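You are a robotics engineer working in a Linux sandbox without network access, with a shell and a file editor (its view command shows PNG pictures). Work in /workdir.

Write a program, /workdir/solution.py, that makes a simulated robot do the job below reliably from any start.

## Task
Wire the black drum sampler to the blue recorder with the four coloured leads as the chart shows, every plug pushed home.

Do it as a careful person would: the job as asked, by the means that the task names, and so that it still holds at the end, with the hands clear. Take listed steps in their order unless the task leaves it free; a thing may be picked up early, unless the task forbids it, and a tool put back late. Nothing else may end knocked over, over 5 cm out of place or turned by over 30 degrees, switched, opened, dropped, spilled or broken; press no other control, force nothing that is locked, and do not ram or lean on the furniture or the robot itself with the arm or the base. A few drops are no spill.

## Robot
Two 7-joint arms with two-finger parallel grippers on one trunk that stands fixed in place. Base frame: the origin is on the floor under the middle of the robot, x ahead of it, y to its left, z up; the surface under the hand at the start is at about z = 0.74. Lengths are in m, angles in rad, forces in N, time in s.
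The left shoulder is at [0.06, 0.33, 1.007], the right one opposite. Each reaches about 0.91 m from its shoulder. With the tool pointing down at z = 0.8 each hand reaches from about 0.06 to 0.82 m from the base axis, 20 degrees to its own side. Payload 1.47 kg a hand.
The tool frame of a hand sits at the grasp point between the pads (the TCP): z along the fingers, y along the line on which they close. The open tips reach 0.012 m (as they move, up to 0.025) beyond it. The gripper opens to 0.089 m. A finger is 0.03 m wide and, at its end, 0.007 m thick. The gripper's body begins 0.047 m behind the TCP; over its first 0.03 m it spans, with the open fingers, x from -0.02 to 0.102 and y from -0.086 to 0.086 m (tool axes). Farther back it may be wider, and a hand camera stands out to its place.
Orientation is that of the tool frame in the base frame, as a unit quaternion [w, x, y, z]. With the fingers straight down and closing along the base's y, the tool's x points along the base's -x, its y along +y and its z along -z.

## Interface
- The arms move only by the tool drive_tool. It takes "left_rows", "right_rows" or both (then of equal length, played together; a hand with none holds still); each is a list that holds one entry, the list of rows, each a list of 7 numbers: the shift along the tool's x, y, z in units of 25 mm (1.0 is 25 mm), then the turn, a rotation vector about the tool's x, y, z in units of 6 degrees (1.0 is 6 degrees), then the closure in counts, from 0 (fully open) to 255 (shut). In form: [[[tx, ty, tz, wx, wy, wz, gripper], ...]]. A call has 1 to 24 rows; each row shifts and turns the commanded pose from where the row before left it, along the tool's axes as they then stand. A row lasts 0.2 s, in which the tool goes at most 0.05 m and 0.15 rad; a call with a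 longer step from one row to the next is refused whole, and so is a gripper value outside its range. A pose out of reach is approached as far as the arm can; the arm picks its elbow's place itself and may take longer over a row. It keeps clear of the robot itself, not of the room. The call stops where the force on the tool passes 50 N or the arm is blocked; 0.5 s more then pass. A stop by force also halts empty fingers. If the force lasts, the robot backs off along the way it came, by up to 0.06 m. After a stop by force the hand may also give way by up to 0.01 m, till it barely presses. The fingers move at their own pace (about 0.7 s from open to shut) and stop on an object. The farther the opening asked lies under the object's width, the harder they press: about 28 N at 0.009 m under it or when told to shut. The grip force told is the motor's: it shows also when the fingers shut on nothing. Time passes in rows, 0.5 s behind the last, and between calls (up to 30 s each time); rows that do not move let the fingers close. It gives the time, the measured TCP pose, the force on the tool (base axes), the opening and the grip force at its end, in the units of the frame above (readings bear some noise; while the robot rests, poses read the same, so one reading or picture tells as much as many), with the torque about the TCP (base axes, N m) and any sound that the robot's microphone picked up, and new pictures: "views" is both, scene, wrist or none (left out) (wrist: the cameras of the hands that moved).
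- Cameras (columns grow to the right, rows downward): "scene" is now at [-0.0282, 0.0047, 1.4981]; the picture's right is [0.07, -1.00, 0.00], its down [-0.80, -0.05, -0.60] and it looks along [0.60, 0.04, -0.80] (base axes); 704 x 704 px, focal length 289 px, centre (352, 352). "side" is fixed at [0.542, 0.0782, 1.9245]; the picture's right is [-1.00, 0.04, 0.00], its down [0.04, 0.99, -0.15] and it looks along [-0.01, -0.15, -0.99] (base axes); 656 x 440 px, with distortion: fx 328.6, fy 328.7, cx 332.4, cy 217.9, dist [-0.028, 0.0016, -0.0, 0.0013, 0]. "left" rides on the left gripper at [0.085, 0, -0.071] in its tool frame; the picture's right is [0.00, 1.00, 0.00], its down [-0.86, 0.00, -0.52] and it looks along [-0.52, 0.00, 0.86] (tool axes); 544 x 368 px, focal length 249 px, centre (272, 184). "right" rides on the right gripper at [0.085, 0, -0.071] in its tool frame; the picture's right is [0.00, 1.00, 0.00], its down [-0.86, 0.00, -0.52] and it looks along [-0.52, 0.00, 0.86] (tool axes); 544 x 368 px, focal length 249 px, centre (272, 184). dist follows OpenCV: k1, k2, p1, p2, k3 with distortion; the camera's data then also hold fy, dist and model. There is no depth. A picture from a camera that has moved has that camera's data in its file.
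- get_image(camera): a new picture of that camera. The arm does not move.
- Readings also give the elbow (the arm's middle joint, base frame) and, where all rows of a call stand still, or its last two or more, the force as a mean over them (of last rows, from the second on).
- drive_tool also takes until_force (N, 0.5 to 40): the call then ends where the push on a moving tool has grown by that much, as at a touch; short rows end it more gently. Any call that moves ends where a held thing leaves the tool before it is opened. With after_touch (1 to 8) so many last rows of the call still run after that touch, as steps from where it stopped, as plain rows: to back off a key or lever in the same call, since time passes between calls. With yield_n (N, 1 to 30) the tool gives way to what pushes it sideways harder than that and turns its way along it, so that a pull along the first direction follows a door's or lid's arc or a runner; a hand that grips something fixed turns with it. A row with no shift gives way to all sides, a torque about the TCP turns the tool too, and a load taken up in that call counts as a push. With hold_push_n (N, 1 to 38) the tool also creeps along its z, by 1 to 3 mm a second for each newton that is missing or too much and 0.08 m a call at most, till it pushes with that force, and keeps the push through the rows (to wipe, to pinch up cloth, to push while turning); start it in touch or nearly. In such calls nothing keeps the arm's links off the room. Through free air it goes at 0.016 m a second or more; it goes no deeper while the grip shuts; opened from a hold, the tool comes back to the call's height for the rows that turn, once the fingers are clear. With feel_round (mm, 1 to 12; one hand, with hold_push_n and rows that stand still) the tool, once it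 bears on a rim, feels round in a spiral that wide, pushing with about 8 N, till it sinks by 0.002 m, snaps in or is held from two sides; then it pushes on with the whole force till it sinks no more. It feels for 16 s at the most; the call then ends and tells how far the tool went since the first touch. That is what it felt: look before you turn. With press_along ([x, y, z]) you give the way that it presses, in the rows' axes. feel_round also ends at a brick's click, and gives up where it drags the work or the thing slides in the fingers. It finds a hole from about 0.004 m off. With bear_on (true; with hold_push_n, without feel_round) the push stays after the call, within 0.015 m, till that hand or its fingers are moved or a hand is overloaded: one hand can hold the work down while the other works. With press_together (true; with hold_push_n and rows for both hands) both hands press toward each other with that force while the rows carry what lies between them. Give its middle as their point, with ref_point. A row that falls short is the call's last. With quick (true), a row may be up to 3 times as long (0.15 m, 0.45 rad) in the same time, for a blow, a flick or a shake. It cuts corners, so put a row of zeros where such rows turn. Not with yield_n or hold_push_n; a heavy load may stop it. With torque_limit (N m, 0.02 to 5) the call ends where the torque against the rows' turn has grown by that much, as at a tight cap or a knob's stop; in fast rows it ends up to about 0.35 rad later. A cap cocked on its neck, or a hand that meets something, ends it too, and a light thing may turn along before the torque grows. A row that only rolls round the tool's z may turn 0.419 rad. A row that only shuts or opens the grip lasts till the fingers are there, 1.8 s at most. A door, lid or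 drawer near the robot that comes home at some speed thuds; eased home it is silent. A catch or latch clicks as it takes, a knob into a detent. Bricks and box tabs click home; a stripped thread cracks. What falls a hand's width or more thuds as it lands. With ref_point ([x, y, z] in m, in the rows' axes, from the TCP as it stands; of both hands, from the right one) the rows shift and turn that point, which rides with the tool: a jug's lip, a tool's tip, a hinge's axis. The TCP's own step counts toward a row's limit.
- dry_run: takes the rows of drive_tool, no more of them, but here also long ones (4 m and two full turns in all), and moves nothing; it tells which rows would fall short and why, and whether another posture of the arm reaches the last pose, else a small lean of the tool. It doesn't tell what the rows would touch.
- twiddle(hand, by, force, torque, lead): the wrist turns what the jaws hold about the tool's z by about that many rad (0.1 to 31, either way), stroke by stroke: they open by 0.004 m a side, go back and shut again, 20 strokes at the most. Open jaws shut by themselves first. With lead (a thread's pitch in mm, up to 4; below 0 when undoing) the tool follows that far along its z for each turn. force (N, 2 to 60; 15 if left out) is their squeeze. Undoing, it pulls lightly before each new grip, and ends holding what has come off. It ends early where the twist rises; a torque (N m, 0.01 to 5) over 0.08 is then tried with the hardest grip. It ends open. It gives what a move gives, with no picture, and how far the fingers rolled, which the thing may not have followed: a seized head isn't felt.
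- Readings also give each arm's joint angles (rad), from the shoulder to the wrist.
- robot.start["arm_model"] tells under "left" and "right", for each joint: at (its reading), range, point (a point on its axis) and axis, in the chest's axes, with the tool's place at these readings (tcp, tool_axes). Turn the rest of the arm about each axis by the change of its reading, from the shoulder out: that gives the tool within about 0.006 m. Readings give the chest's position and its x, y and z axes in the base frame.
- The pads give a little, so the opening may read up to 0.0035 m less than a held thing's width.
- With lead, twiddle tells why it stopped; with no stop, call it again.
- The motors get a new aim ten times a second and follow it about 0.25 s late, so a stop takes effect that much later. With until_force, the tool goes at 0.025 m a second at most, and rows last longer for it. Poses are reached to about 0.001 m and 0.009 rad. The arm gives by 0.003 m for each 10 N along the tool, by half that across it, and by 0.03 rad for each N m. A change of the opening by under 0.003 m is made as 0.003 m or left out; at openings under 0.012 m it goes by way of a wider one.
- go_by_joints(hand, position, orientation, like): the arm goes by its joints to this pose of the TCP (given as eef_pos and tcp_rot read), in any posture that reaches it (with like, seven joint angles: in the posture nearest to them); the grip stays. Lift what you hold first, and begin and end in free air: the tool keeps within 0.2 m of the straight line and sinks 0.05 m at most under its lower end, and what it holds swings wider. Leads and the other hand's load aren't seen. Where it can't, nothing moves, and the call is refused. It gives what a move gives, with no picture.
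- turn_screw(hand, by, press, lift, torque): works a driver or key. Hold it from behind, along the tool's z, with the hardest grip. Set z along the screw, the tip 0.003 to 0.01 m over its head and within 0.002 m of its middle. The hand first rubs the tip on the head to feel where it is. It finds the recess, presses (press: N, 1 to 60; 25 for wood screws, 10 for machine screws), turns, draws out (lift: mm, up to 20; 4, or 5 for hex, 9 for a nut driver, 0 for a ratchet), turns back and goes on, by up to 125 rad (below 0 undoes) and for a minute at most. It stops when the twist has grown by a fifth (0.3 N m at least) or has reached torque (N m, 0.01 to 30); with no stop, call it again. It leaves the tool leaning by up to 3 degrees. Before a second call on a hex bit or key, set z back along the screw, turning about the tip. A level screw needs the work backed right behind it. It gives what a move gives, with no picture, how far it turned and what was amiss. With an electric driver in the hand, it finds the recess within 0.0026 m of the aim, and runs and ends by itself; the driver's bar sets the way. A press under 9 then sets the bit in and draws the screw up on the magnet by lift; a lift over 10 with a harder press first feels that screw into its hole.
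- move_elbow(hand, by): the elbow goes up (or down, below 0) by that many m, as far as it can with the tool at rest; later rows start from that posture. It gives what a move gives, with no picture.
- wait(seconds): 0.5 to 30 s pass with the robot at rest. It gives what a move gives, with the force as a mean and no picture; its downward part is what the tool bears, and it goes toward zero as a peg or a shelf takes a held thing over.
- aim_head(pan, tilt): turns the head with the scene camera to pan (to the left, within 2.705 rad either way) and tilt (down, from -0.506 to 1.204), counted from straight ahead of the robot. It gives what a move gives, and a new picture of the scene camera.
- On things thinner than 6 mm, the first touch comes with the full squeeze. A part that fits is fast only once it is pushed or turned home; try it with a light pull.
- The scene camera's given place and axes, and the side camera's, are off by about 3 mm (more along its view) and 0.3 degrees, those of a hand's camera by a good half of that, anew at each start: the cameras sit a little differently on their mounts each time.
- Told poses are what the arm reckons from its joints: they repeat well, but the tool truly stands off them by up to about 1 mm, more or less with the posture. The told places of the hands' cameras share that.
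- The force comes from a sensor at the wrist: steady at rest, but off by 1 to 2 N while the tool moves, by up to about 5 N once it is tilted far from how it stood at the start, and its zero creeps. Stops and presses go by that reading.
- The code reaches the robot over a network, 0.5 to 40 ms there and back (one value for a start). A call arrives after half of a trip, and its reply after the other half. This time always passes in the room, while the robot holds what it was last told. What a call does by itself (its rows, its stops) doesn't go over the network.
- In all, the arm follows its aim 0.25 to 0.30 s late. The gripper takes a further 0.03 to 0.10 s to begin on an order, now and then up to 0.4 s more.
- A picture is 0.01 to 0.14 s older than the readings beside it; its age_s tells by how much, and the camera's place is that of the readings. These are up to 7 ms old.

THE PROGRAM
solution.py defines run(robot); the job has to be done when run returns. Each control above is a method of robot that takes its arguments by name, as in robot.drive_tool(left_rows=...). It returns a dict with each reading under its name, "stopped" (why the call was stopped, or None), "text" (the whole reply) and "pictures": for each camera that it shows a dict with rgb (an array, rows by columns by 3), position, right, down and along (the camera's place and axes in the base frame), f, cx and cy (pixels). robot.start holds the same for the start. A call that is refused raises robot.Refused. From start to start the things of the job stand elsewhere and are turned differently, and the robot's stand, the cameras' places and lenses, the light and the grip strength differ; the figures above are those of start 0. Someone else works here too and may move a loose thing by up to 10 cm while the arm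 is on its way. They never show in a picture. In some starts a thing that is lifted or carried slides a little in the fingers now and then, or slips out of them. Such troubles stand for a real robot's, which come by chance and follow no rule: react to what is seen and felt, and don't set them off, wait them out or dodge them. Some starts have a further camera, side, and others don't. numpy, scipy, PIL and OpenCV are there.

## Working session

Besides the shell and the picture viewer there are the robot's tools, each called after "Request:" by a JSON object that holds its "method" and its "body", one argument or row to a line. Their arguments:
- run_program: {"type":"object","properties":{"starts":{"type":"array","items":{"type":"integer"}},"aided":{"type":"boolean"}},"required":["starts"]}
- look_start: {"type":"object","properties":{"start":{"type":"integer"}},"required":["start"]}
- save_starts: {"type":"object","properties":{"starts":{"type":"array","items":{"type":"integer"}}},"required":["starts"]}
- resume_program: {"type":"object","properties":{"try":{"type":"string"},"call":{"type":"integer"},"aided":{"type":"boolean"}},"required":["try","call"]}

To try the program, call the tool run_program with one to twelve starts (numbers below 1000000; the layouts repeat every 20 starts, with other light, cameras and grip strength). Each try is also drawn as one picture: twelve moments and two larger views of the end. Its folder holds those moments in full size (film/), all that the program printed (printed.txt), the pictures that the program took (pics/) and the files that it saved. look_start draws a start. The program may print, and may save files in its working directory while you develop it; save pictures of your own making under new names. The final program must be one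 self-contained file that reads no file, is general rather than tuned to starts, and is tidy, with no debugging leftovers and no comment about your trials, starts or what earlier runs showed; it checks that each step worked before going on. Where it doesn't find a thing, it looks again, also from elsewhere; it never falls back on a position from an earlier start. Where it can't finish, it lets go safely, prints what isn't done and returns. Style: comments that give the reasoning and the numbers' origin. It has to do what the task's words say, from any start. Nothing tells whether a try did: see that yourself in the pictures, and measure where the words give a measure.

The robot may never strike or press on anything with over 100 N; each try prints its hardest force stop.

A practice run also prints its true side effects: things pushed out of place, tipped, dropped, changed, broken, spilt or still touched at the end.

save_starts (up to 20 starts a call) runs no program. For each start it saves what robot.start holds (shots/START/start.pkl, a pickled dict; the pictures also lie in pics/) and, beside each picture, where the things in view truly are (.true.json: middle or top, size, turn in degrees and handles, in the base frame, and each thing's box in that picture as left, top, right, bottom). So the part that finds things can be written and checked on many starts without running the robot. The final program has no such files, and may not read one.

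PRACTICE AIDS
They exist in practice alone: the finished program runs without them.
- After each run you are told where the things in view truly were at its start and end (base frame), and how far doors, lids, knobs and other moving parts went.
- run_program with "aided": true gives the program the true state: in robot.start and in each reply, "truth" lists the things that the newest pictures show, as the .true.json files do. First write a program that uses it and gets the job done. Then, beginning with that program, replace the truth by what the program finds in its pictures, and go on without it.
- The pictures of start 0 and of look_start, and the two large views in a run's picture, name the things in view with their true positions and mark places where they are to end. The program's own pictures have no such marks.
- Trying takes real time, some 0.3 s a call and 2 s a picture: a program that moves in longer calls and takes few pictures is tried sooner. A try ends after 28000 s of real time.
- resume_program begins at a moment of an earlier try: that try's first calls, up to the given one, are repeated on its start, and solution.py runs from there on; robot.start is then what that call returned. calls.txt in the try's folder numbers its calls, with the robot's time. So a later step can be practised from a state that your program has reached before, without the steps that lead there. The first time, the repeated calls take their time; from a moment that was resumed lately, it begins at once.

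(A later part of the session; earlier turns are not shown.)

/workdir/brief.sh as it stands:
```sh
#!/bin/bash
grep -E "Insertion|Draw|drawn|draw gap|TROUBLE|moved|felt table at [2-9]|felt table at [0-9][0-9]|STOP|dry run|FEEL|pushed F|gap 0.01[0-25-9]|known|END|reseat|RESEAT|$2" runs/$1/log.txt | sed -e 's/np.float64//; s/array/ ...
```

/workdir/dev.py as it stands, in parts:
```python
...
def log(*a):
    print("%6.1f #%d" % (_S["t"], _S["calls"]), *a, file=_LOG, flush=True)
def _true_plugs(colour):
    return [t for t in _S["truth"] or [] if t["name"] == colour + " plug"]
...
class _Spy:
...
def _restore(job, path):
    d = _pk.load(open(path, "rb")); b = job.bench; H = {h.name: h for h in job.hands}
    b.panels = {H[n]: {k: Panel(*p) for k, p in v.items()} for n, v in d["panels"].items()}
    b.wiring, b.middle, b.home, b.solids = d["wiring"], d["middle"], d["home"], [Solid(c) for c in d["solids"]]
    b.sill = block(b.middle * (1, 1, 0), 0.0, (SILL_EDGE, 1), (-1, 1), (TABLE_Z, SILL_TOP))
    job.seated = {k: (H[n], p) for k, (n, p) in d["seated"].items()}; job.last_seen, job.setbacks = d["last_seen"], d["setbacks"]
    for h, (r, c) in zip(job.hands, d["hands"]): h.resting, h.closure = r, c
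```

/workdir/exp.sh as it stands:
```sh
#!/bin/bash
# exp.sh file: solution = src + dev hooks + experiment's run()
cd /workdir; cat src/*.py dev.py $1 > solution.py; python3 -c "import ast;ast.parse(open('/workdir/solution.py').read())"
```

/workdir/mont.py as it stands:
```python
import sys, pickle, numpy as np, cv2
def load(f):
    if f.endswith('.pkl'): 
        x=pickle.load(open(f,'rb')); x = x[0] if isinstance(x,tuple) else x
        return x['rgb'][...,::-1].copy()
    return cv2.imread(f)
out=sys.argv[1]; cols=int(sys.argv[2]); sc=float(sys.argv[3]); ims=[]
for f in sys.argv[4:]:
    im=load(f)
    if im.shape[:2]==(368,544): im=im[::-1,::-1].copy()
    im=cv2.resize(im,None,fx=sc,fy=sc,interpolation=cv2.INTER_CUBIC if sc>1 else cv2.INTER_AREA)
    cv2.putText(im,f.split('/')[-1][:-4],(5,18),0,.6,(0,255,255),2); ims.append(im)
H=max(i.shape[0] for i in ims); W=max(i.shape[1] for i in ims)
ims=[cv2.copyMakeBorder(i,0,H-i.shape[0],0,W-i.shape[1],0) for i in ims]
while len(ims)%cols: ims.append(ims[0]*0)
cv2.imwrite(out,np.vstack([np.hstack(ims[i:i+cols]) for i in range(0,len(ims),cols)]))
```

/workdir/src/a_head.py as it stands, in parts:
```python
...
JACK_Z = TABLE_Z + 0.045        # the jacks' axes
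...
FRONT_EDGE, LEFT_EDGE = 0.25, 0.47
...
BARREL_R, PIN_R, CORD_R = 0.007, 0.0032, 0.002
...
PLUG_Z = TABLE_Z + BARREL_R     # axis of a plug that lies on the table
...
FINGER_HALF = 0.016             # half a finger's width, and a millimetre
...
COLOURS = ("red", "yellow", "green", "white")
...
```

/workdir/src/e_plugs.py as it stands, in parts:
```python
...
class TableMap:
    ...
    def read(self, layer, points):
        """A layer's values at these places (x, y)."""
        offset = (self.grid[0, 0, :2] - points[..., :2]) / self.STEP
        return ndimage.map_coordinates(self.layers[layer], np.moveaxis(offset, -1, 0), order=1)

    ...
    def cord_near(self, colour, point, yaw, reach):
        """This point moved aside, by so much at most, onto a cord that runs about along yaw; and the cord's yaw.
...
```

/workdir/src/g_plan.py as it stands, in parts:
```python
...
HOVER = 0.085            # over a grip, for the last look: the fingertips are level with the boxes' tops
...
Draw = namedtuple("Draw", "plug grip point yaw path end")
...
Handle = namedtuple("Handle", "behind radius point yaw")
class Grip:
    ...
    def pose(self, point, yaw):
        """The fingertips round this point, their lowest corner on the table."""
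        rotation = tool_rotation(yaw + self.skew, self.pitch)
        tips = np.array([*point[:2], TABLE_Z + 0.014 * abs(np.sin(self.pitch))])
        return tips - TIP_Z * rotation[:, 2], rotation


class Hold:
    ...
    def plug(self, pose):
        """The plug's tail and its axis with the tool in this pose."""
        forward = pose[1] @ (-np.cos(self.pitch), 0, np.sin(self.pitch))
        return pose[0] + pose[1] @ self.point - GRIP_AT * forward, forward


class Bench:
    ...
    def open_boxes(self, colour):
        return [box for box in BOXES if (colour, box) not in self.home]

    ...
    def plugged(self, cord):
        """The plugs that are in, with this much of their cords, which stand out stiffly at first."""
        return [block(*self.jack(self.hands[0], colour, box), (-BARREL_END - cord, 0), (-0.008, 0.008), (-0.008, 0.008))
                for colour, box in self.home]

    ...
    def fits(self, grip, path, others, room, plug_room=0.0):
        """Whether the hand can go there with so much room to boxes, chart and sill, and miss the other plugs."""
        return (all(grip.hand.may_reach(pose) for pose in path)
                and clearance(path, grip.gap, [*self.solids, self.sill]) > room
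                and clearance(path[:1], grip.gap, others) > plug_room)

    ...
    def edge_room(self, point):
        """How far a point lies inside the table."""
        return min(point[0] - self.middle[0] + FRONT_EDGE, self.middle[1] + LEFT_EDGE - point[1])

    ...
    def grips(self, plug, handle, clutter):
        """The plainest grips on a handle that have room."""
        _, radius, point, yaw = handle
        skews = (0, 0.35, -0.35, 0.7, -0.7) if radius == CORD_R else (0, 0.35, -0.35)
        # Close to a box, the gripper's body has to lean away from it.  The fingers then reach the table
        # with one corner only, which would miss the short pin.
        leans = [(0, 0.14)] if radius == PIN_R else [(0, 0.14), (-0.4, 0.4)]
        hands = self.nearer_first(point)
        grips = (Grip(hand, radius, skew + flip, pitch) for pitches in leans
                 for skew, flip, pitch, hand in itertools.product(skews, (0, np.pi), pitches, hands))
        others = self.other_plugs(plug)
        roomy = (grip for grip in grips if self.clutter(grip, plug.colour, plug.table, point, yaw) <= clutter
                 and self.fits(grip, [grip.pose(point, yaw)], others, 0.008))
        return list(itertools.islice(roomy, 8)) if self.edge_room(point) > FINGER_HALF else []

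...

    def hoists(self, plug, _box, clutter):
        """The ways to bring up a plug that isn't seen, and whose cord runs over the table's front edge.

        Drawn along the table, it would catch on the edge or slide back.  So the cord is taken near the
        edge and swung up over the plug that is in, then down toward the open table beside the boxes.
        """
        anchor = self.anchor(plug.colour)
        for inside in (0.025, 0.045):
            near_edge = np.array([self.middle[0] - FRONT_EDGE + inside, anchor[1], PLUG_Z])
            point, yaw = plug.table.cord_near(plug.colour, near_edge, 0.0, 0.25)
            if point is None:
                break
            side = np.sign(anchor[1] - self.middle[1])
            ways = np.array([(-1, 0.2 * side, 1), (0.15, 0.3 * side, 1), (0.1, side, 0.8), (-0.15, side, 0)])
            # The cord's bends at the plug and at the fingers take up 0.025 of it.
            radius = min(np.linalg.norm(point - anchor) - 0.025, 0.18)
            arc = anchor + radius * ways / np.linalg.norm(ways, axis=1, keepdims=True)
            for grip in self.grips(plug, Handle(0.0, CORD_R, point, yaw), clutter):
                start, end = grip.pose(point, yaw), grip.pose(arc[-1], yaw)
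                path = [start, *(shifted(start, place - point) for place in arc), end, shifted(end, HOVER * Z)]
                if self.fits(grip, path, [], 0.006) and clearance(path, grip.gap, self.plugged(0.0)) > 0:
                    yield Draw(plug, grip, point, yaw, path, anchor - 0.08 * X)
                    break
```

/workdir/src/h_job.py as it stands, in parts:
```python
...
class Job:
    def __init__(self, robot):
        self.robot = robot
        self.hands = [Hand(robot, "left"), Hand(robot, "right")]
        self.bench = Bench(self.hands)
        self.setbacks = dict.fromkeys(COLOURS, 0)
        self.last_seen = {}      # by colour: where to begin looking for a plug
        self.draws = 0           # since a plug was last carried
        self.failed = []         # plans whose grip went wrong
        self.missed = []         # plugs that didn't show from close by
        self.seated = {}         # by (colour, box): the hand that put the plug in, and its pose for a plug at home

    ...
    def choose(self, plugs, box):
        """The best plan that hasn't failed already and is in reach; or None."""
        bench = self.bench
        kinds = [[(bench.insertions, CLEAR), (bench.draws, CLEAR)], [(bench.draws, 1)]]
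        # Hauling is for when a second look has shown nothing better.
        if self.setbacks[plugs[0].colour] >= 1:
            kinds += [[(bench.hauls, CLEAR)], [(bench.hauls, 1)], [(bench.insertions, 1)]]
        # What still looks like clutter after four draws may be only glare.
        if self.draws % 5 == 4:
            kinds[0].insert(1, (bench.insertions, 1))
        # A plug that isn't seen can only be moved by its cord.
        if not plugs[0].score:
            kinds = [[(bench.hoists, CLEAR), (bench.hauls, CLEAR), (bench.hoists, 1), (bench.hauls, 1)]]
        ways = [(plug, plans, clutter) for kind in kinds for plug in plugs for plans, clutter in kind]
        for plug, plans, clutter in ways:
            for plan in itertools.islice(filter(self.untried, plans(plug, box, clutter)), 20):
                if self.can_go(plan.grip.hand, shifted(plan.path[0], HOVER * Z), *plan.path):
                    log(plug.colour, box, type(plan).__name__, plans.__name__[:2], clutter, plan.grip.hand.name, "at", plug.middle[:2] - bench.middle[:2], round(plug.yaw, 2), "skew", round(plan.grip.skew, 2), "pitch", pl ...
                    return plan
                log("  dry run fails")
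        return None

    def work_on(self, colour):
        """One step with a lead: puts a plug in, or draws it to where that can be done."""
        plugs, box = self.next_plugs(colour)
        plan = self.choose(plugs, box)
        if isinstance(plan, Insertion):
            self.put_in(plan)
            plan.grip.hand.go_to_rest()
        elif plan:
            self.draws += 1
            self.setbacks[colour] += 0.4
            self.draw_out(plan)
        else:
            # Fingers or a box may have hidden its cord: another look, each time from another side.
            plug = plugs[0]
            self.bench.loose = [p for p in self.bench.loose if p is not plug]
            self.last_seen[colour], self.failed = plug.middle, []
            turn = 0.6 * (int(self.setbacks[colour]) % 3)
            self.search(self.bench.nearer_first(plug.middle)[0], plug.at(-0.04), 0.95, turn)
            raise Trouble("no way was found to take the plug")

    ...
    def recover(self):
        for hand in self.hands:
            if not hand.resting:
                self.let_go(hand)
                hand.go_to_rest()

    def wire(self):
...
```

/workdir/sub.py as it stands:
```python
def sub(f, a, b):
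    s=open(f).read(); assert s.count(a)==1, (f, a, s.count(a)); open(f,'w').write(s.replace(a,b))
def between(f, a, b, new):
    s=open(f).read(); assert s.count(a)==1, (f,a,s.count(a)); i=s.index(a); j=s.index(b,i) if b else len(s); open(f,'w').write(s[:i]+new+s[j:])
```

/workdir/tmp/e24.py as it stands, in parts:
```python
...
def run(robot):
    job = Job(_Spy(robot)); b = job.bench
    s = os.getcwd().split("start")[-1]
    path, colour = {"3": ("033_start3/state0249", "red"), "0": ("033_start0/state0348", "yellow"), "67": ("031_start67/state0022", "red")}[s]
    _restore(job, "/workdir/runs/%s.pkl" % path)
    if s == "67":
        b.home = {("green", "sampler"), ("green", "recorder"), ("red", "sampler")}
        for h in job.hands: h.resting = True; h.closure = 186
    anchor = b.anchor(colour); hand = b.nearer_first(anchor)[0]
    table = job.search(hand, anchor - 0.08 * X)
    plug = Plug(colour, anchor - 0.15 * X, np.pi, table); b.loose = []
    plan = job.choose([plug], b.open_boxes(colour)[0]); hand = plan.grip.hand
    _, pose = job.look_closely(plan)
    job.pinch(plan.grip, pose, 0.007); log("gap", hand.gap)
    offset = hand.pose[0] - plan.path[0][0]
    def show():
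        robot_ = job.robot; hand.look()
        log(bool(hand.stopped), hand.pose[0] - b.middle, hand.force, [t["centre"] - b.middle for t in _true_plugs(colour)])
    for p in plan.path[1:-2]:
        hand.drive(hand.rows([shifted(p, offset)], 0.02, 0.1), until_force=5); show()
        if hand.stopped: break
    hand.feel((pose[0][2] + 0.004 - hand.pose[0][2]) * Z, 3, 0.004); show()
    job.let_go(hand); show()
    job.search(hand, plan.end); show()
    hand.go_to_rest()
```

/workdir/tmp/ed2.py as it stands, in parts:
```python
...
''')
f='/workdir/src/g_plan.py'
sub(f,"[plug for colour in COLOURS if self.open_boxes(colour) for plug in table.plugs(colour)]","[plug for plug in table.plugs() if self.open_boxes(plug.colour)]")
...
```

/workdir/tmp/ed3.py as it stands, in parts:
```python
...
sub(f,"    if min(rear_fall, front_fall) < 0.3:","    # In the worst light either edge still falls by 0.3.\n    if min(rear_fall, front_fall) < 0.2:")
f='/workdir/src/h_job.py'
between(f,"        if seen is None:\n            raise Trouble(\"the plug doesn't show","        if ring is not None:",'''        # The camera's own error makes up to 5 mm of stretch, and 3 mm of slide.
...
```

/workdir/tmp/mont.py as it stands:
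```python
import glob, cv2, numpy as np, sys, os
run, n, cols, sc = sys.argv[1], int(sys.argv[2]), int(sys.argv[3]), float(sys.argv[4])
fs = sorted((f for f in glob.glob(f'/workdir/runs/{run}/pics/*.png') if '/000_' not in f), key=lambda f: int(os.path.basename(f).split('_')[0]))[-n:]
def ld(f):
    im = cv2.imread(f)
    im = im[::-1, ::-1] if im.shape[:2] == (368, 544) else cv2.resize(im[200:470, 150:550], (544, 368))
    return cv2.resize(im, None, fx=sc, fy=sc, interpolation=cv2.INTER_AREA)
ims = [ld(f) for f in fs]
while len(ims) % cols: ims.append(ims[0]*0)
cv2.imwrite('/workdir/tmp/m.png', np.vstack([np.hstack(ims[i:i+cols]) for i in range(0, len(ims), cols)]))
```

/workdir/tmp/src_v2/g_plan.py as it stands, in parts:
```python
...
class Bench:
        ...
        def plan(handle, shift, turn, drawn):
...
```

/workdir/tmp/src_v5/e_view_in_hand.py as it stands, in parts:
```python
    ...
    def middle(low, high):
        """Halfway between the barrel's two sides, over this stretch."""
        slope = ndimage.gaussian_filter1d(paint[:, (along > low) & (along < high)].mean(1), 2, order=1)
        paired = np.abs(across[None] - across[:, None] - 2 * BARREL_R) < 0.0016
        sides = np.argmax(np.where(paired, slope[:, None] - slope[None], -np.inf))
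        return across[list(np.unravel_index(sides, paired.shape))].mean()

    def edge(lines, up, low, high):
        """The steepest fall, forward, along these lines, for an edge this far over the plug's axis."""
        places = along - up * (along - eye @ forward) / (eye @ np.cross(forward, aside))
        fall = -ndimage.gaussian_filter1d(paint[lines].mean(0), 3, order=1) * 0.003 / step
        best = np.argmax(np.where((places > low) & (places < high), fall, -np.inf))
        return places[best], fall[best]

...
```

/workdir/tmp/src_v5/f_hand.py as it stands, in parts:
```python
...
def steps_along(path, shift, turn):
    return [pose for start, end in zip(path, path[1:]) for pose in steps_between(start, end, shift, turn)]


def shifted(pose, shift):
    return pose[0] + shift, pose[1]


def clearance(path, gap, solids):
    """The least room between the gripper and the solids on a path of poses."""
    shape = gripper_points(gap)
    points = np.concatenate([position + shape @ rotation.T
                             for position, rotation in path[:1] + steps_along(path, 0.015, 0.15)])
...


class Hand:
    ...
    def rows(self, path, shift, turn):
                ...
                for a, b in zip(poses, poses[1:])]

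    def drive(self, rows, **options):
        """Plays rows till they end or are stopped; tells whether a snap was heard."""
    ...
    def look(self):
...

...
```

View /workdir/tmp/m.png

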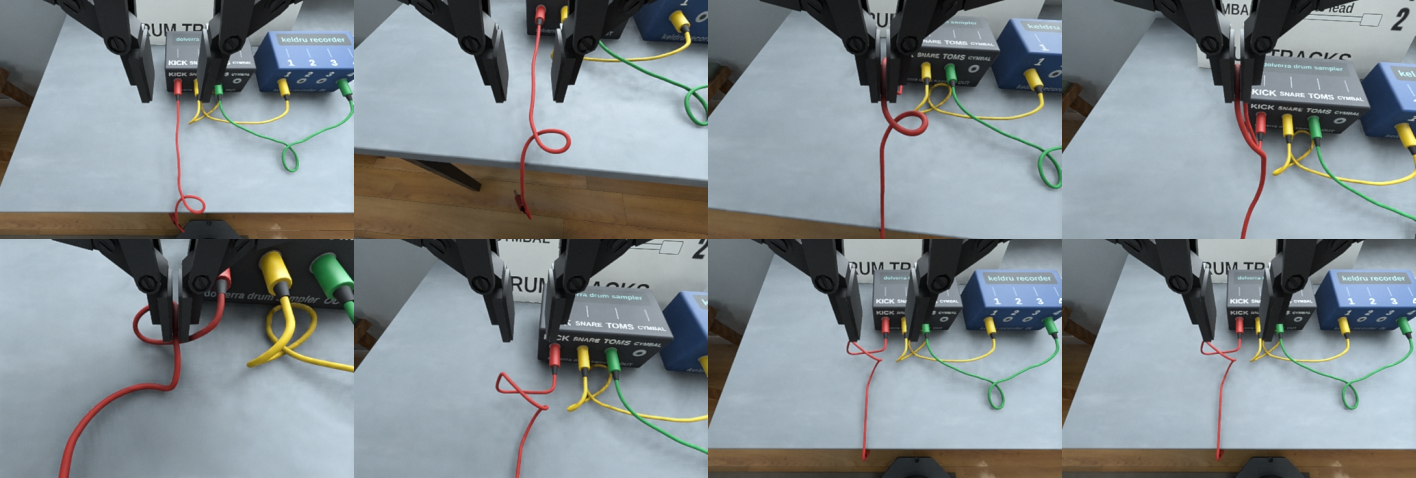

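```bash
cd /workdir && python3 - <<'E'
from sub import *
between('src/g_plan.py', '    def hoists(self, plug, _box, clutter):', None, '''    def hoists(self, plug, _box, clutter):
        """The ways to bring up a plug that isn't seen, and whose cord runs over the table's front edge.

        Drawn along the table, it would slide back.  So the cord is taken at the edge, lifted, swung over
        the plug that is in, and laid down toward the open table.  If the barrel catches under the edge,
        the slack is laid down there and then; the next lift clears it.
        """
        anchor = self.anchor(plug.colour)
        side = np.sign(anchor[1] - self.middle[1])
        ways = np.array([(-1, 0.2 * side, 1), (0.15, 0.3 * side, 1), (0.1, side, 0.8), (-0.15, side, 0)])
        for inside in (0.012, 0.035):
            at_edge = np.array([self.middle[0] - FRONT_EDGE + inside, anchor[1], PLUG_Z])
            point, yaw = plug.table.cord_near(plug.colour, at_edge, 0.0, 0.25)
            if point is None:
                continue
            # The cord's bends at the plug and at the fingers take up 0.025 of it.
            radius = min(np.linalg.norm(point - anchor) - 0.025, 0.18)
            arc = anchor + radius * ways / np.linalg.norm(ways, axis=1, keepdims=True)
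            # Even a taut cord lets the fingers rise as far over the jack as they were under it.
            shifts = [2 * (JACK_Z - PLUG_Z) * Z, *(arc - point)]
            for grip in self.grips(plug, Handle(0.0, CORD_R, point, yaw), clutter):
                start, end = grip.pose(point, yaw), grip.pose(arc[-1], yaw)
                path = [start, *(shifted(start, shift) for shift in shifts), end, shifted(end, HOVER * Z)]
                if self.fits(grip, path, [], 0.006) and clearance(path, grip.gap, self.plugged(0.0)) > 0:
                    yield Draw(plug, grip, point, yaw, path, anchor - 0.08 * X)
                    break

''')
sub('src/g_plan.py', "if self.edge_room(point) > FINGER_HALF else []", "if self.edge_room(point) > FINGER_HALF / 2 else []")
E
cat > tmp/e25.py <<'E'
import os, glob
_draw_out = Job.draw_out
def _logged(self, plan):
    _draw_out(self, plan); plan.grip.hand.look()
    log("   true", [t["centre"] - self.bench.middle for t in _true_plugs(plan.plug.colour)])
Job.draw_out = _logged
def run(robot):
    job = Job(_Spy(robot)); b = job.bench
    s = os.getcwd().split("start")[-1]
    path, colour = {"3": ("033_start3/state0249", "red"), "0": ("033_start0/state0348", "yellow"), "67": ("031_start67/state0022", "red"), "6": ("033_start6/state0206", "red")}[s]
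    _restore(job, "/workdir/runs/%s.pkl" % path)
    if s == "67":
        b.home = {("green", "sampler"), ("green", "recorder"), ("red", "sampler")}
        for h in job.hands: h.resting = True; h.closure = 186
    job.setbacks = {c: 0 if c == colour else 99 for c in COLOURS}; job.setbacks[colour] = 0
    job.next_lead = lambda: colour if b.open_boxes(colour) and job.setbacks[colour] < 13 else None
    job.wire(); job.recover(); log("END", b.open_boxes(colour))
E
./exp.sh tmp/e25.py; ls runs/033_start6/state02*
```

```text
runs/033_start6/state0207.pkl
runs/033_start6/state0299.pkl
```

Request:
{"method": "resume_program", "body": {
  "try": "033_start3",
  "call": 249,
  "aided": true
}}

```text
start 3: the program ran to its end; ended at 677 s after 181 calls; force stops 0; side effects: none; picture: runs/036_start3/film.png
truly, at the start (base frame, m): red lead middle [0.452, 0.474, 0.741]; red plug middle [0.59, 0.421, 0.747], turned -122.0 degrees; red plug middle [0.56, 0.374, 0.747], turned -122.0 degrees; yellow lead middle [0.452, -0.198, 0.743]; yellow plug middle [0.597, -0.225, 0.747], turned -111.0 degrees; yellow plug middle [0.576, -0.277, 0.747], turned -111.0 degrees; green lead middle [0.521, 0.335, 0.743]; green plug middle [0.666, 0.315, 0.747], turned -109.0 degrees; green plug middle [0.648, 0.262, 0.747], turned -109.0 degrees; white lead middle [0.476, -0.388, 0.743]; white plug middle [0.617, -0.346, 0.747], turned -84.0 degrees; white plug middle [0.622, -0.402, 0.747], turned -84.0 degrees; wiring chart middle [0.827, 0.096, 0.873], turned -91.0 degrees
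truly, at the end (base frame, m): red lead middle [0.528, 0.033, 0.785]; red plug middle [0.583, 0.165, 0.785], turned -90.0 degrees; red plug middle [0.583, -0.125, 0.785], turned 90.0 degrees; yellow lead middle [0.533, 0.073, 0.758]; yellow plug middle [0.583, 0.125, 0.785], turned -90.0 degrees; yellow plug middle [0.583, -0.045, 0.785], turned -90.0 degrees; green lead middle [0.483, -0.042, 0.762]; green plug middle [0.583, -0.165, 0.785], turned -91.0 degrees; green plug middle [0.583, 0.085, 0.785], turned -90.0 degrees; white lead middle [0.476, -0.388, 0.743]; white plug middle [0.617, -0.346, 0.747], turned -84.0 degrees; white plug middle [0.622, -0.402, 0.747], turned -84.0 degrees; black pickup middle [0.466, -0.66, 0.755], turned -90.0 degrees; gold pickup middle [0.466, -0.75, 0.755], turned -90.0 degrees; pickup ring middle [0.576, -0.66, 0.744], turned -90.0 degrees; pickup ring middle [0.576, -0.75, 0.744], turned -90.0 degrees
```

Request:
{"method": "resume_program", "body": {
  "try": "030_start67",
  "call": 260,
  "aided": true
}}

```text
start 67: the program ran to its end; ended at 663 s after 148 calls; force stops 0; side effects: none; picture: runs/037_start67/film.png
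truly, at the start (base frame, m): red lead middle [0.585, 0.25, 0.744]; red plug middle [0.703, 0.338, 0.747], turned -64.0 degrees; red plug middle [0.728, 0.288, 0.747], turned -64.0 degrees; yellow lead middle [0.457, -0.369, 0.744]; yellow plug middle [0.597, -0.328, 0.747], turned -85.0 degrees; yellow plug middle [0.604, -0.383, 0.747], turned -85.0 degrees; green lead middle [0.459, 0.21, 0.743]; green plug middle [0.604, 0.185, 0.747], turned -111.0 degrees; green plug middle [0.584, 0.132, 0.747], turned -111.0 degrees; white lead middle [0.591, -0.405, 0.743]; white plug middle [0.738, -0.414, 0.747], turned -105.0 degrees; white plug middle [0.724, -0.468, 0.747], turned -105.0 degrees
truly, at the end (base frame, m): red lead middle [0.471, -0.079, 0.78]; red plug middle [0.583, -0.225, 0.785], turned 90.0 degrees; red plug middle [0.583, 0.065, 0.785], turned -90.0 degrees; yellow lead middle [0.457, -0.369, 0.744]; yellow plug middle [0.597, -0.328, 0.747], turned -85.0 degrees; yellow plug middle [0.604, -0.383, 0.747], turned -85.0 degrees; green lead middle [0.518, -0.092, 0.8]; green plug middle [0.583, -0.264, 0.785], turned -91.0 degrees; green plug middle [0.583, -0.015, 0.785], turned -90.0 degrees; white lead middle [0.591, -0.405, 0.743]; white plug middle [0.738, -0.414, 0.747], turned -105.0 degrees; white plug middle [0.724, -0.468, 0.747], turned -105.0 degrees; black pickup middle [0.466, -0.76, 0.755], turned -90.0 degrees; pickup ring middle [0.576, -0.76, 0.744], turned -90.0 degrees; gold pickup middle [0.466, -0.85, 0.755], turned -90.0 degrees; pickup ring middle [0.576, -0.85, 0.744], turned -90.0 degrees
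```

Request:
{"method": "resume_program", "body": {
  "try": "033_start0",
  "call": 348,
  "aided": true
}}

```text
start 0: the program ran to its end; ended at 1372 s after 573 calls; force stops 0; side effects: none; picture: runs/038_start0/film.png
truly, at the start (base frame, m): red lead middle [0.407, 0.349, 0.743]; red plug middle [0.52, 0.443, 0.747], turned -61.0 degrees; red plug middle [0.547, 0.395, 0.747], turned -61.0 degrees; yellow lead middle [0.619, -0.226, 0.743]; yellow plug middle [0.767, -0.251, 0.747], turned -125.0 degrees; yellow plug middle [0.735, -0.296, 0.747], turned -125.0 degrees; green lead middle [0.478, 0.213, 0.743]; green plug middle [0.604, 0.289, 0.747], turned -70.0 degrees; green plug middle [0.624, 0.237, 0.747], turned -70.0 degrees; white lead middle [0.573, -0.373, 0.743]; white plug middle [0.72, -0.386, 0.747], turned -106.0 degrees; white plug middle [0.705, -0.44, 0.747], turned -106.0 degrees; wiring chart middle [0.822, 0.107, 0.873], turned -92.0 degrees
truly, at the end (base frame, m): red lead middle [0.479, 0.02, 0.773]; red plug middle [0.583, -0.125, 0.785], turned -90.0 degrees; red plug middle [0.583, 0.165, 0.785], turned -89.0 degrees; yellow lead middle [0.387, -0.067, 0.697]; yellow plug middle [0.344, -0.079, 0.486], turned 14.0 degrees; yellow plug middle [0.583, -0.045, 0.785], turned -90.0 degrees; green lead middle [0.526, -0.051, 0.769]; green plug middle [0.583, 0.085, 0.785], turned -90.0 degrees; green plug middle [0.583, -0.165, 0.785], turned -90.0 degrees; white lead middle [0.573, -0.373, 0.743]; white plug middle [0.72, -0.386, 0.747], turned -106.0 degrees; white plug middle [0.705, -0.44, 0.747], turned -106.0 degrees; black pickup middle [0.466, -0.66, 0.755], turned -90.0 degrees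; gold pickup middle [0.466, -0.75, 0.755], turned -90.0 degrees; pickup ring middle [0.576, -0.66, 0.744], turned -90.0 degrees; pickup ring middle [0.576, -0.75, 0.744], turned -90.0 degrees
```

```bash
cd /workdir && for r in 036_start3 037_start67 038_start0; do echo == $r; ./brief.sh $r "   true|HOOKED" | grep -v "draw gap" | cut -c1-135; done; python3 - <<'E'
calls=[l.split() for l in open('/workdir/runs/038_start0/calls.txt')]
print(calls[0], calls[-1])
E
python3 tmp/mont.py 038_start0 3 3 0.9
```

```text
== 036_start3
 489.4 #80 red recorder Draw ho left at [-0.196  0.165] -3.14 skew -0.35 pitch 0 along 0.049 
 503.4 #90   felt table at 4.7 True
 522.5 #93   drawn True 0.004 expect [-0.126  0.165]
 539.5 #98    true [([-0.008,  0.163, -0.002]), ([-0.237,  0.216, -0.04 ])]
 542.5 #103 red recorder Draw dr left at [-0.231  0.226] -2.18 skew 3.14 pitch 0 along -0.023 
 560.8 #113   drawn False 0.0031 expect [-0.176  0.269]
 569.0 #117    true [([-0.008,  0.163, -0.002]), ([-0.212,  0.298, -0.04 ])]
 571.5 #122 red recorder Draw dr left at [-0.202  0.303] -2.78 along -0.025 
 591.9 #133   drawn False 0.0031 expect [-0.147  0.347]
 600.3 #137    true [([-0.008,  0.163, -0.002]), ([-0.151,  0.362, -0.04 ])]
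 604.8 #142 red recorder Ins in left at [-0.141  0.359] 2.65 along 0.024 0.0
 677.1 #181 END []
== 037_start67
 510.1 #74 red recorder Draw ho left at [-0.196  0.165] -3.14 along 0.049 
 555.6 #88   drawn True 0.0032 expect [-0.126  0.165]
 565.8 #92    true [([-0.16 ,  0.198, -0.037]), ([-0.003,  0.167,  0.   ])]
 569.0 #97 red recorder Draw dr left at [-0.185  0.175] -2.74 skew 3.14 pitch 0 along -0.032 
 588.9 #108   drawn False 0.0032 expect [-0.113  0.158]
 600.1 #112    true [([-0.159,  0.118, -0.038]), ([-0.003,  0.167,  0.   ])]
 609.3 #119 red recorder Ins in right at [-0.156  0.121] -2.41 skew 0.4 pitch 0 along 0.024 0.0
 662.5 #148 END []
== 038_start0
 728.2 #80 yellow sampler Draw ho right at [-0.197 -0.045] -3.14 along 0.071 
 748.1 #93   drawn True 0.0034 expect [-0.127 -0.045]
 759.3 #97    true [([-0.226, -0.059, -0.302]), ([-0.008, -0.046, -0.001])]
 852.3 #176 yellow sampler Draw ho right at [-0.197 -0.045] -3.14 along 0.048 
 871.5 #186   drawn True 0.003 expect [-0.127 -0.045]
 882.2 #190    true [([-0.228, -0.066, -0.3  ]), ([-0.008, -0.046, -0.001])]
 970.2 #269 yellow sampler Draw ha right at [-0.197 -0.045] -3.14 along 0.060 
 989.2 #281   drawn True 0.0034 expect [-0.043 -0.186]
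1000.0 #285    true [([-0.227, -0.069, -0.299]), ([-0.008, -0.046, -0.001])]
1087.8 #364 yellow sampler Draw ha right at [-0.197 -0.045] -3.14 along 0.027 
1107.9 #377   drawn True 0.003 expect [-0.071 -0.154]
1119.2 #381    true [([-0.226, -0.075, -0.297]), ([-0.008, -0.046, -0.001])]
1204.2 #460 yellow sampler Draw ho right at [-0.197 -0.045] -3.14 along 0.048 
1222.9 #470   drawn True 0.003 expect [-0.127 -0.045]
1234.1 #474    true [([-0.227, -0.08 , -0.295]), ([-0.008, -0.046, -0.001])]
1324.2 #553 yellow sampler Draw ho right at [-0.197 -0.045] -3.14 along 0.071 
1351.6 #566   drawn True 0.0034 expect [-0.127 -0.045]
1368.3 #571    true [([-0.231, -0.086, -0.114]), ([-0.008, -0.046, -0.001])]
1371.9 #573 END ['sampler']
['1', '1.0', 's', 'drive_tool'] ['921', '1371.9', 's', 'go_by_joints']
```

View /workdir/tmp/m.png

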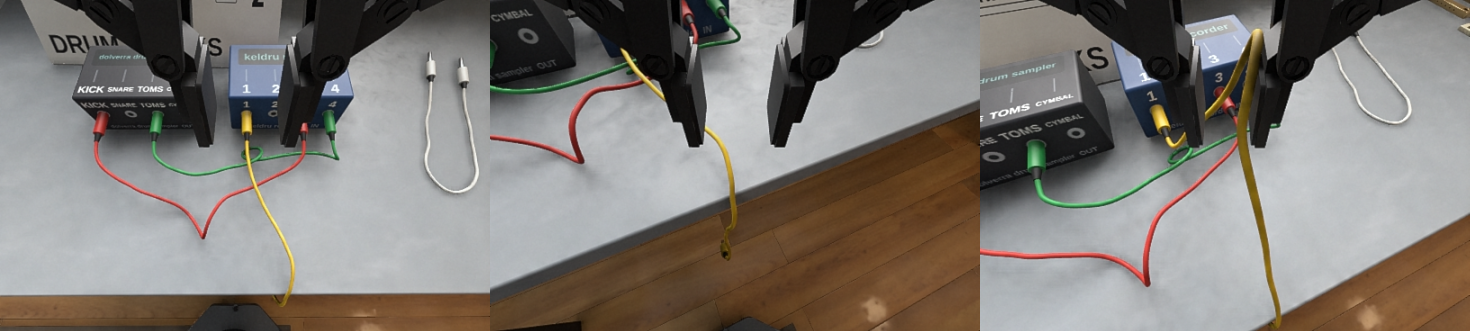

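```bash
cd /workdir && python3 - <<'E'
s = open('tmp/e24.py').read()
s = s.replace('''    for p in plan.path[1:-2]:
        hand.drive(hand.rows([shifted(p, offset)], 0.02, 0.1), until_force=5); show()
        if hand.stopped: break
''', '''    for p in steps_along(plan.path[:-2], 0.03, 1):
        hand.drive(hand.rows([shifted(p, offset)], 0.02, 0.1), until_force=14); show()
        if hand.stopped: break
''')
open('tmp/e26.py','w').write(s)
E
./exp.sh tmp/e26.py
```

```text
(no output)
```

Request:
{"method": "resume_program", "body": {
  "try": "033_start0",
  "call": 348,
  "aided": true
}}

```text
start 0: the program ran to its end; ended at 708 s after 71 calls; force stops 0; side effects: none; picture: runs/039_start0/film.png
truly, at the start (base frame, m): red lead middle [0.407, 0.349, 0.743]; red plug middle [0.52, 0.443, 0.747], turned -61.0 degrees; red plug middle [0.547, 0.395, 0.747], turned -61.0 degrees; yellow lead middle [0.619, -0.226, 0.743]; yellow plug middle [0.767, -0.251, 0.747], turned -125.0 degrees; yellow plug middle [0.735, -0.296, 0.747], turned -125.0 degrees; green lead middle [0.478, 0.213, 0.743]; green plug middle [0.604, 0.289, 0.747], turned -70.0 degrees; green plug middle [0.624, 0.237, 0.747], turned -70.0 degrees; white lead middle [0.573, -0.373, 0.743]; white plug middle [0.72, -0.386, 0.747], turned -106.0 degrees; white plug middle [0.705, -0.44, 0.747], turned -106.0 degrees; wiring chart middle [0.822, 0.107, 0.873], turned -92.0 degrees
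truly, at the end (base frame, m): red lead middle [0.478, 0.019, 0.775]; red plug middle [0.583, -0.125, 0.785], turned -90.0 degrees; red plug middle [0.583, 0.165, 0.785], turned -90.0 degrees; yellow lead middle [0.511, -0.164, 0.785]; yellow plug middle [0.55, -0.202, 0.747], turned -149.0 degrees; yellow plug middle [0.583, -0.045, 0.785], turned -89.0 degrees; green lead middle [0.53, -0.052, 0.768]; green plug middle [0.583, 0.085, 0.785], turned -90.0 degrees; green plug middle [0.583, -0.165, 0.785], turned -90.0 degrees; white lead middle [0.573, -0.373, 0.743]; white plug middle [0.72, -0.386, 0.747], turned -106.0 degrees; white plug middle [0.705, -0.44, 0.747], turned -106.0 degrees; black pickup middle [0.466, -0.66, 0.755], turned -90.0 degrees; gold pickup middle [0.466, -0.75, 0.755], turned -90.0 degrees; pickup ring middle [0.576, -0.66, 0.744], turned -90.0 degrees; pickup ring middle [0.576, -0.75, 0.744], turned -90.0 degrees
```

```bash
cd /workdir && cut -c1-150 runs/039_start0/log.txt | sed 's/array//g'; python3 - <<'E'
import glob, cv2, numpy as np, os
fs = sorted((f for f in glob.glob('/workdir/runs/039_start0/pics/*.png') if '/000_' not in f), key=lambda f: int(os.path.basename(f).split('_')[0]))
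ims = [cv2.resize(cv2.imread(f)[::-1, ::-1], None, fx=.6, fy=.6, interpolation=cv2.INTER_AREA) for f in fs[1:9]]
while len(ims) % 4: ims.append(ims[0]*0)
cv2.imwrite('/workdir/tmp/m.png', np.vstack([np.hstack(ims[i:i+4]) for i in range(0, len(ims), 4)]))
E
```

```text
   0.0 #0 /workdir/runs/039_start0
 638.0 #5 yellow sampler Draw ho 0.045 right at [-0.197 -0.045] -3.14 skew 0 pitch 0 along 0.071 
 640.8 #7   clutter 0.016 0.015
 650.0 #12   felt table at 0.4 True
 651.7 #14 gap 0.0034
 653.2 #16 False [-0.238 -0.075  0.004] [ 0.9 -0.7  0. ] [([-0.228, -0.062, -0.279]), ([-0.008, -0.046, -0.001])]
 654.9 #18 False [-0.237 -0.075  0.03 ] [ 1.5 -0.4 -0.1] [([-0.228, -0.063, -0.254]), ([-0.008, -0.046, -0.001])]
 656.5 #20 False [-0.235 -0.075  0.055] [ 7.   0.5 -1.8] [([-0.226, -0.064, -0.228]), ([-0.008, -0.046, -0.001])]
 658.1 #22 False [-0.222 -0.073  0.075] [ 0.5 -0.6 -0.2] [([-0.223, -0.065, -0.207]), ([-0.008, -0.046, -0.001])]
 659.9 #24 False [-0.203 -0.071  0.097] [ 0.5 -0.7 -0.3] [([-0.229, -0.068, -0.184]), ([-0.008, -0.046, -0.001])]
 661.6 #26 False [-0.184 -0.07   0.116] [ 0.6 -0.2 -0.4] [([-0.229, -0.069, -0.16 ]), ([-0.008, -0.046, -0.001])]
 663.3 #28 False [-0.168 -0.067  0.138] [ 0.6 -0.5 -0.6] [([-0.23 , -0.068, -0.135]), ([-0.008, -0.046, -0.001])]
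 664.9 #30 False [-0.142 -0.072  0.145] [ 0.4 -0.6 -0.3] [([-0.008, -0.046, -0.001])]
 666.5 #32 False [-0.119 -0.076  0.151] [ 0.6 -0.5 -0.3] [([-0.008, -0.046, -0.001])]
 668.2 #34 False [-0.1   -0.081  0.153] [-7.1  0.6 -9.9] [([-0.008, -0.046, -0.001])]
 670.1 #36 False [-0.066 -0.084  0.172] [ 0.2  0.  -2.1] [([-0.008, -0.046, -0.001])]
 671.5 #38 False [-0.047 -0.089  0.173] [-0.1  0.3 -2.7] [([-0.008, -0.046, -0.001])]
 673.2 #40 False [-0.025 -0.091  0.176] [-2.1  2.1 -8.9] [([-0.032, -0.208, -0.039]), ([-0.008, -0.046, -0.001])]
 674.8 #42 False [-0.025 -0.114  0.167] [-1.7  2.8 -7.3] [([-0.028, -0.205, -0.035]), ([-0.008, -0.046, -0.001])]
 676.4 #44 False [-0.027 -0.135  0.154] [-0.8  2.8 -4.5] [([-0.03 , -0.205, -0.033]), ([-0.008, -0.046, -0.001])]
 678.1 #46 False [-0.031 -0.155  0.139] [-1.   3.8 -3.9] [([-0.029, -0.205, -0.033]), ([-0.008, -0.046, -0.001])]
 679.8 #48 False [-0.034 -0.174  0.123] [-1.8  8.7 -6.5] [([-0.035, -0.211, -0.035]), ([-0.008, -0.046, -0.001])]
 681.6 #50 False [-0.042 -0.188  0.099] [-0.8  6.2 -3. ] [([-0.042, -0.217, -0.039]), ([-0.008, -0.046, -0.001])]
 683.5 #52 False [-0.052 -0.198  0.073] [ 0.3  2.6 -0.3] [([-0.043, -0.217, -0.039]), ([-0.008, -0.046, -0.001])]
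 685.4 #54 False [-0.062 -0.205  0.045] [0.9 3.1 0.3] [([-0.043, -0.218, -0.039]), ([-0.008, -0.046, -0.001])]
 687.2 #56 False [-0.072 -0.209  0.019] [1.3 8.1 2.7] [([-0.045, -0.219, -0.039]), ([-0.008, -0.046, -0.001])]
 688.6 #58 True [-0.07  -0.207  0.015] [0.7 2.6 1.6] [([-0.046, -0.218, -0.039]), ([-0.008, -0.046, -0.001])]
 695.6 #60   HOOKED [ 0.52  -0.206  0.905] [ 0.5  3.4 -3. ]
 700.5 #64 False [-0.091 -0.178  0.123] [ 0.5 -0.7  0.2] [([-0.041, -0.203, -0.039]), ([-0.008, -0.046, -0.001])]
 703.2 #69 False [-0.127 -0.045  0.193] [ 1.1 -0.5  0.2] [([-0.041, -0.203, -0.039]), ([-0.008, -0.046, -0.001])]
```

View /workdir/tmp/m.png

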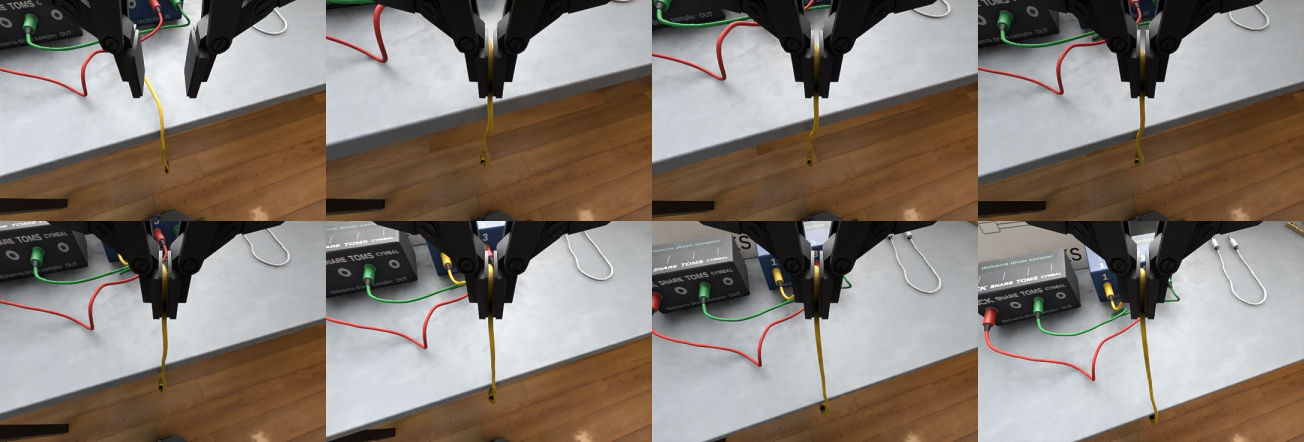

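```bash
cd /workdir && python3 - <<'E'
from sub import *
sub('src/g_plan.py', '''            # The cord's bends at the plug and at the fingers take up 0.025 of it.
            radius = min(np.linalg.norm(point - anchor) - 0.025, 0.18)
''', '''            # The cord's bends at the plug and at the fingers take up 0.04 of it.
            radius = min(np.linalg.norm(point - anchor) - 0.04, 0.18)
''')
sub('src/g_plan.py', '''            # Even a taut cord lets the fingers rise as far over the jack as they were under it.
            shifts = [2 * (JACK_Z - PLUG_Z) * Z, *(arc - point)]
''', '''            # Even a taut cord lets the fingers rise straight to a little over the jack's height.
            shifts = [0.055 * Z, *(arc - point)]
''')
s = open('src/h_job.py').read().replace('self.draws', 'self.tries'); open('src/h_job.py', 'w').write(s)
sub('src/h_job.py', "self.tries = 0           # since a plug was last carried", "self.tries = 0           # at gripping, since a plug was last carried")
sub('src/h_job.py', "after four draws may be", "after four tries may be")
sub('src/h_job.py', '''        plan = self.choose(plugs, box)
        if isinstance(plan, Insertion):
''', '''        plan = self.choose(plugs, box)
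        self.tries += plan is not None
        if isinstance(plan, Insertion):
''')
sub('src/h_job.py', '''        elif plan:
            self.tries += 1
''', '''        elif plan:
''')
E
grep -n -B16 -A12 "out of reach" runs/033_start9/log.txt | head -60 | cut -c1-170 | grep -v "push " | sed 's/np.float64//; s/array//g'; grep -B3 -A3 "out of reach" runs/033_start9/log.txt | tail -8| cut -c1-220; echo ==== ; grep -A30 -m1 "inspect" runs/033_start10/log.txt | grep -v "  push " | cut -c1-170 | head -14
```

```text
183-1422.3 #978   clutter 0.005 0.012
184-1432.2 #985   felt table at -0.7 True
185-1434.1 #987   gap 0.014
186-1463.8 #994    ready true [0.552, 0.175, 0.786] true-model [3.7 0.9 1. ] yaw 179.0 tilt 89 gap 0.0137
187-1463.8 #994   aim [ 1.7 -4.1  0.1] [-0.   1.9 -6.7]
188-1463.8 #994   correction 0.0
196-1473.9 #1002   FEEL ROUND 8.9
197-1491.1 #1003   sunk to 11.1
198-1491.1 #1003   pushed False 11.1
199:1494.8 #1006 TROUBLE yellow the right hand did not get where it should: out of reach
200-1544.2 #1043 TROUBLE yellow no way was found to take the plug
201-1556.5 #1051 TROUBLE yellow no way was found to take the plug
202-1567.2 #1059 TROUBLE yellow no way was found to take the plug
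203-1585.7 #1073 TROUBLE yellow no way was found to take the plug
204-1607.3 #1090 TROUBLE yellow no way was found to take the plug
205-1628.8 #1107 TROUBLE yellow no way was found to take the plug
206-1651.6 #1124 TROUBLE yellow no way was found to take the plug
207-1659.4 #1129 inspect sampler {'r': -1.8, 'g': -2.7, 'w': -2.5}
208-1667.9 #1134 inspect recorder {'r': 3.1, 'y': 3.1, 'g': 3.1, 'w': 3.1}
209-1672.2 #1136 END
1473.9 #1002   FEEL ROUND 8.9
1491.1 #1003   sunk to 11.1
1491.1 #1003   pushed False 11.1
1494.8 #1006 TROUBLE yellow the right hand did not get where it should: out of reach
1544.2 #1043 TROUBLE yellow no way was found to take the plug
1556.5 #1051 TROUBLE yellow no way was found to take the plug
1567.2 #1059 TROUBLE yellow no way was found to take the plug
====
 843.1 #521 inspect sampler {'r': -0.8, 'y': -0.6, 'g': 5.7, 'w': -0.8}
 845.0 #524 inspect sampler {'r': -0.9, 'y': -1.1, 'g': 5.1, 'w': -1.1}
 851.6 #528 TROUBLE green sampler the left hand did not get where it should: stopped in row 1 (left hand): the force on the tool changed by as much as was asked; the comm
 865.5 #535 inspect recorder {'r': -2.2, 'y': -0.8, 'g': -1.4, 'w': -1.7}
 875.5 #541 inspect sampler {'r': -0.6, 'y': -0.6, 'g': 7.4, 'w': -1.8}
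 877.4 #544 inspect sampler {'r': -0.9, 'y': -1.1, 'g': 7.1, 'w': -2.1}
 884.9 #549   PRESS HOME green sampler 0.008231469743004323 gap 0.0077
 899.1 #562   pressed 0.01119969540238857
 901.5 #564 TROUBLE green sampler the plug would not go home
 914.3 #570 inspect recorder {'r': -2.2, 'y': -1.7, 'g': -1.5, 'w': -1.7}
 923.7 #576 inspect sampler {'r': -0.9, 'y': -1.1, 'g': 8.2, 'w': -2.0}
 925.7 #579 inspect sampler {'r': -0.9, 'y': -1.1, 'g': 7.9, 'w': -1.1}
 934.0 #585   PRESS HOME green sampler 0.008969245941758353 gap 0.0071
```

```bash
cd /workdir && sed -n '176,198p' runs/033_start9/log.txt | cut -c1-150 | sed 's/np.float64//; s/array//g'; sed -n '/ 884.9 /,/ 901.5 /p' runs/033_start10/log.txt | cut -c1-100 | head -14; python3 pic.py 033_start9 tmp/m1.png 2 1.0 1463 1659; python3 pic.py 033_start10 tmp/m2.png 2 1.0 843 925; python3 -c "
import cv2,numpy as np
cv2.imwrite('/workdir/tmp/m.png', np.vstack([cv2.imread('/workdir/tmp/m1.png'),cv2.imread('/workdir/tmp/m2.png')]))"
```

```text
1281.7 #878   HOOKED [ 0.494 -0.162  0.826] [ 0.5  1.1 -1.4]
1380.1 #960 yellow sampler Reel r 0.045 right at [-0.197 -0.045] -3.14 skew 0 pitch 0 along 0.058 
1383.2 #962   clutter 0.025 0.031
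1390.5 #966   felt table at 0.7 True
1403.3 #968   reeled True [-0.118 -0.329 -0.021] [-2.6  1.2 -0.4]
1414.7 #975 yellow sampler Insertion i 0.045 right at [-0.217 -0.357] 3.09 skew 0.4 pitch 0 along 0.024 0.25
1422.3 #978   seen-true along 1.5 across -0.9 z 0.0 yaw -179.9 tilt 90 score 0.76
1422.3 #978   clutter 0.005 0.012
1432.2 #985   felt table at -0.7 True
1434.1 #987   gap 0.014
1463.8 #994    ready true [0.552, 0.175, 0.786] true-model [3.7 0.9 1. ] yaw 179.0 tilt 89 gap 0.0137
1463.8 #994   aim [ 1.7 -4.1  0.1] [-0.   1.9 -6.7]
1463.8 #994   correction 0.0
1466.5 #995       push -0.0 [-0.   0.1 -1.1] [547.1 169.5 802.8]
1467.6 #996       push 6.1 [ 0.  -3.1  1.7] [547.2 169.7 803. ]
1468.6 #997       push 8.1 [ 0.  -3.2  1.1] [547.9 169.7 803.2]
1469.6 #998       push 7.4 [ 0.  -1.4  0.8] [550.5 169.6 803. ]
1470.6 #999       push 8.4 [ 0.  -1.8  0.9] [553.  169.8 802.9]
1471.5 #1000       push 14.8 [ 0.  -3.7  2.8] [553.1 169.9 803. ]
1472.7 #1001       push 4.3 [-0.   3.  -2.1] [553.1 169.7 802.9]
1473.9 #1002   FEEL ROUND 8.9
1491.1 #1003   sunk to 11.1
1491.1 #1003   pushed False 11.1
 884.9 #549   PRESS HOME green sampler 0.008231469743004323 gap 0.0077
 886.1 #550       push 2.1 [-0.   0.   0.5] [628.7 184.5 804.1]
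 887.1 #551       push 5.6 [-0.   0.8  0.7] [629.9 184.4 803.9]
 888.1 #552       push 12.9 [-0.   1.2  1.3] [630.4 184.2 803.8]
 889.1 #553       push 18.0 [-0.   1.5  2.6] [630.2 183.6 803.7]
 890.1 #554       push 24.6 [-0.   2.2  3.3] [630.4 183.4 803.7]
 891.1 #555       push 31.2 [-0.   3.1  4.3] [630.7 183.3 803.8]
 892.1 #556       push 36.1 [-0.   1.7  2.5] [631.  183.6 804.2]
 893.1 #557       push 43.1 [-0.   3.2  3.8] [631.2 183.5 804.5]
 894.3 #558       push 31.0 [ 0.  -1.3 -1.9] [631.2 184.  804.6]
 895.5 #559       push 22.8 [ 0.  -1.6 -3. ] [630.9 184.1 804.6]
 896.7 #560       push 15.3 [ 0.  -2.1 -2.5] [630.3 184.5 805.1]
 897.9 #561       push 9.2 [ 0.  -1.8 -2.1] [629.9 185.3 805.6]
 899.1 #562   pressed 0.01119969540238857
```

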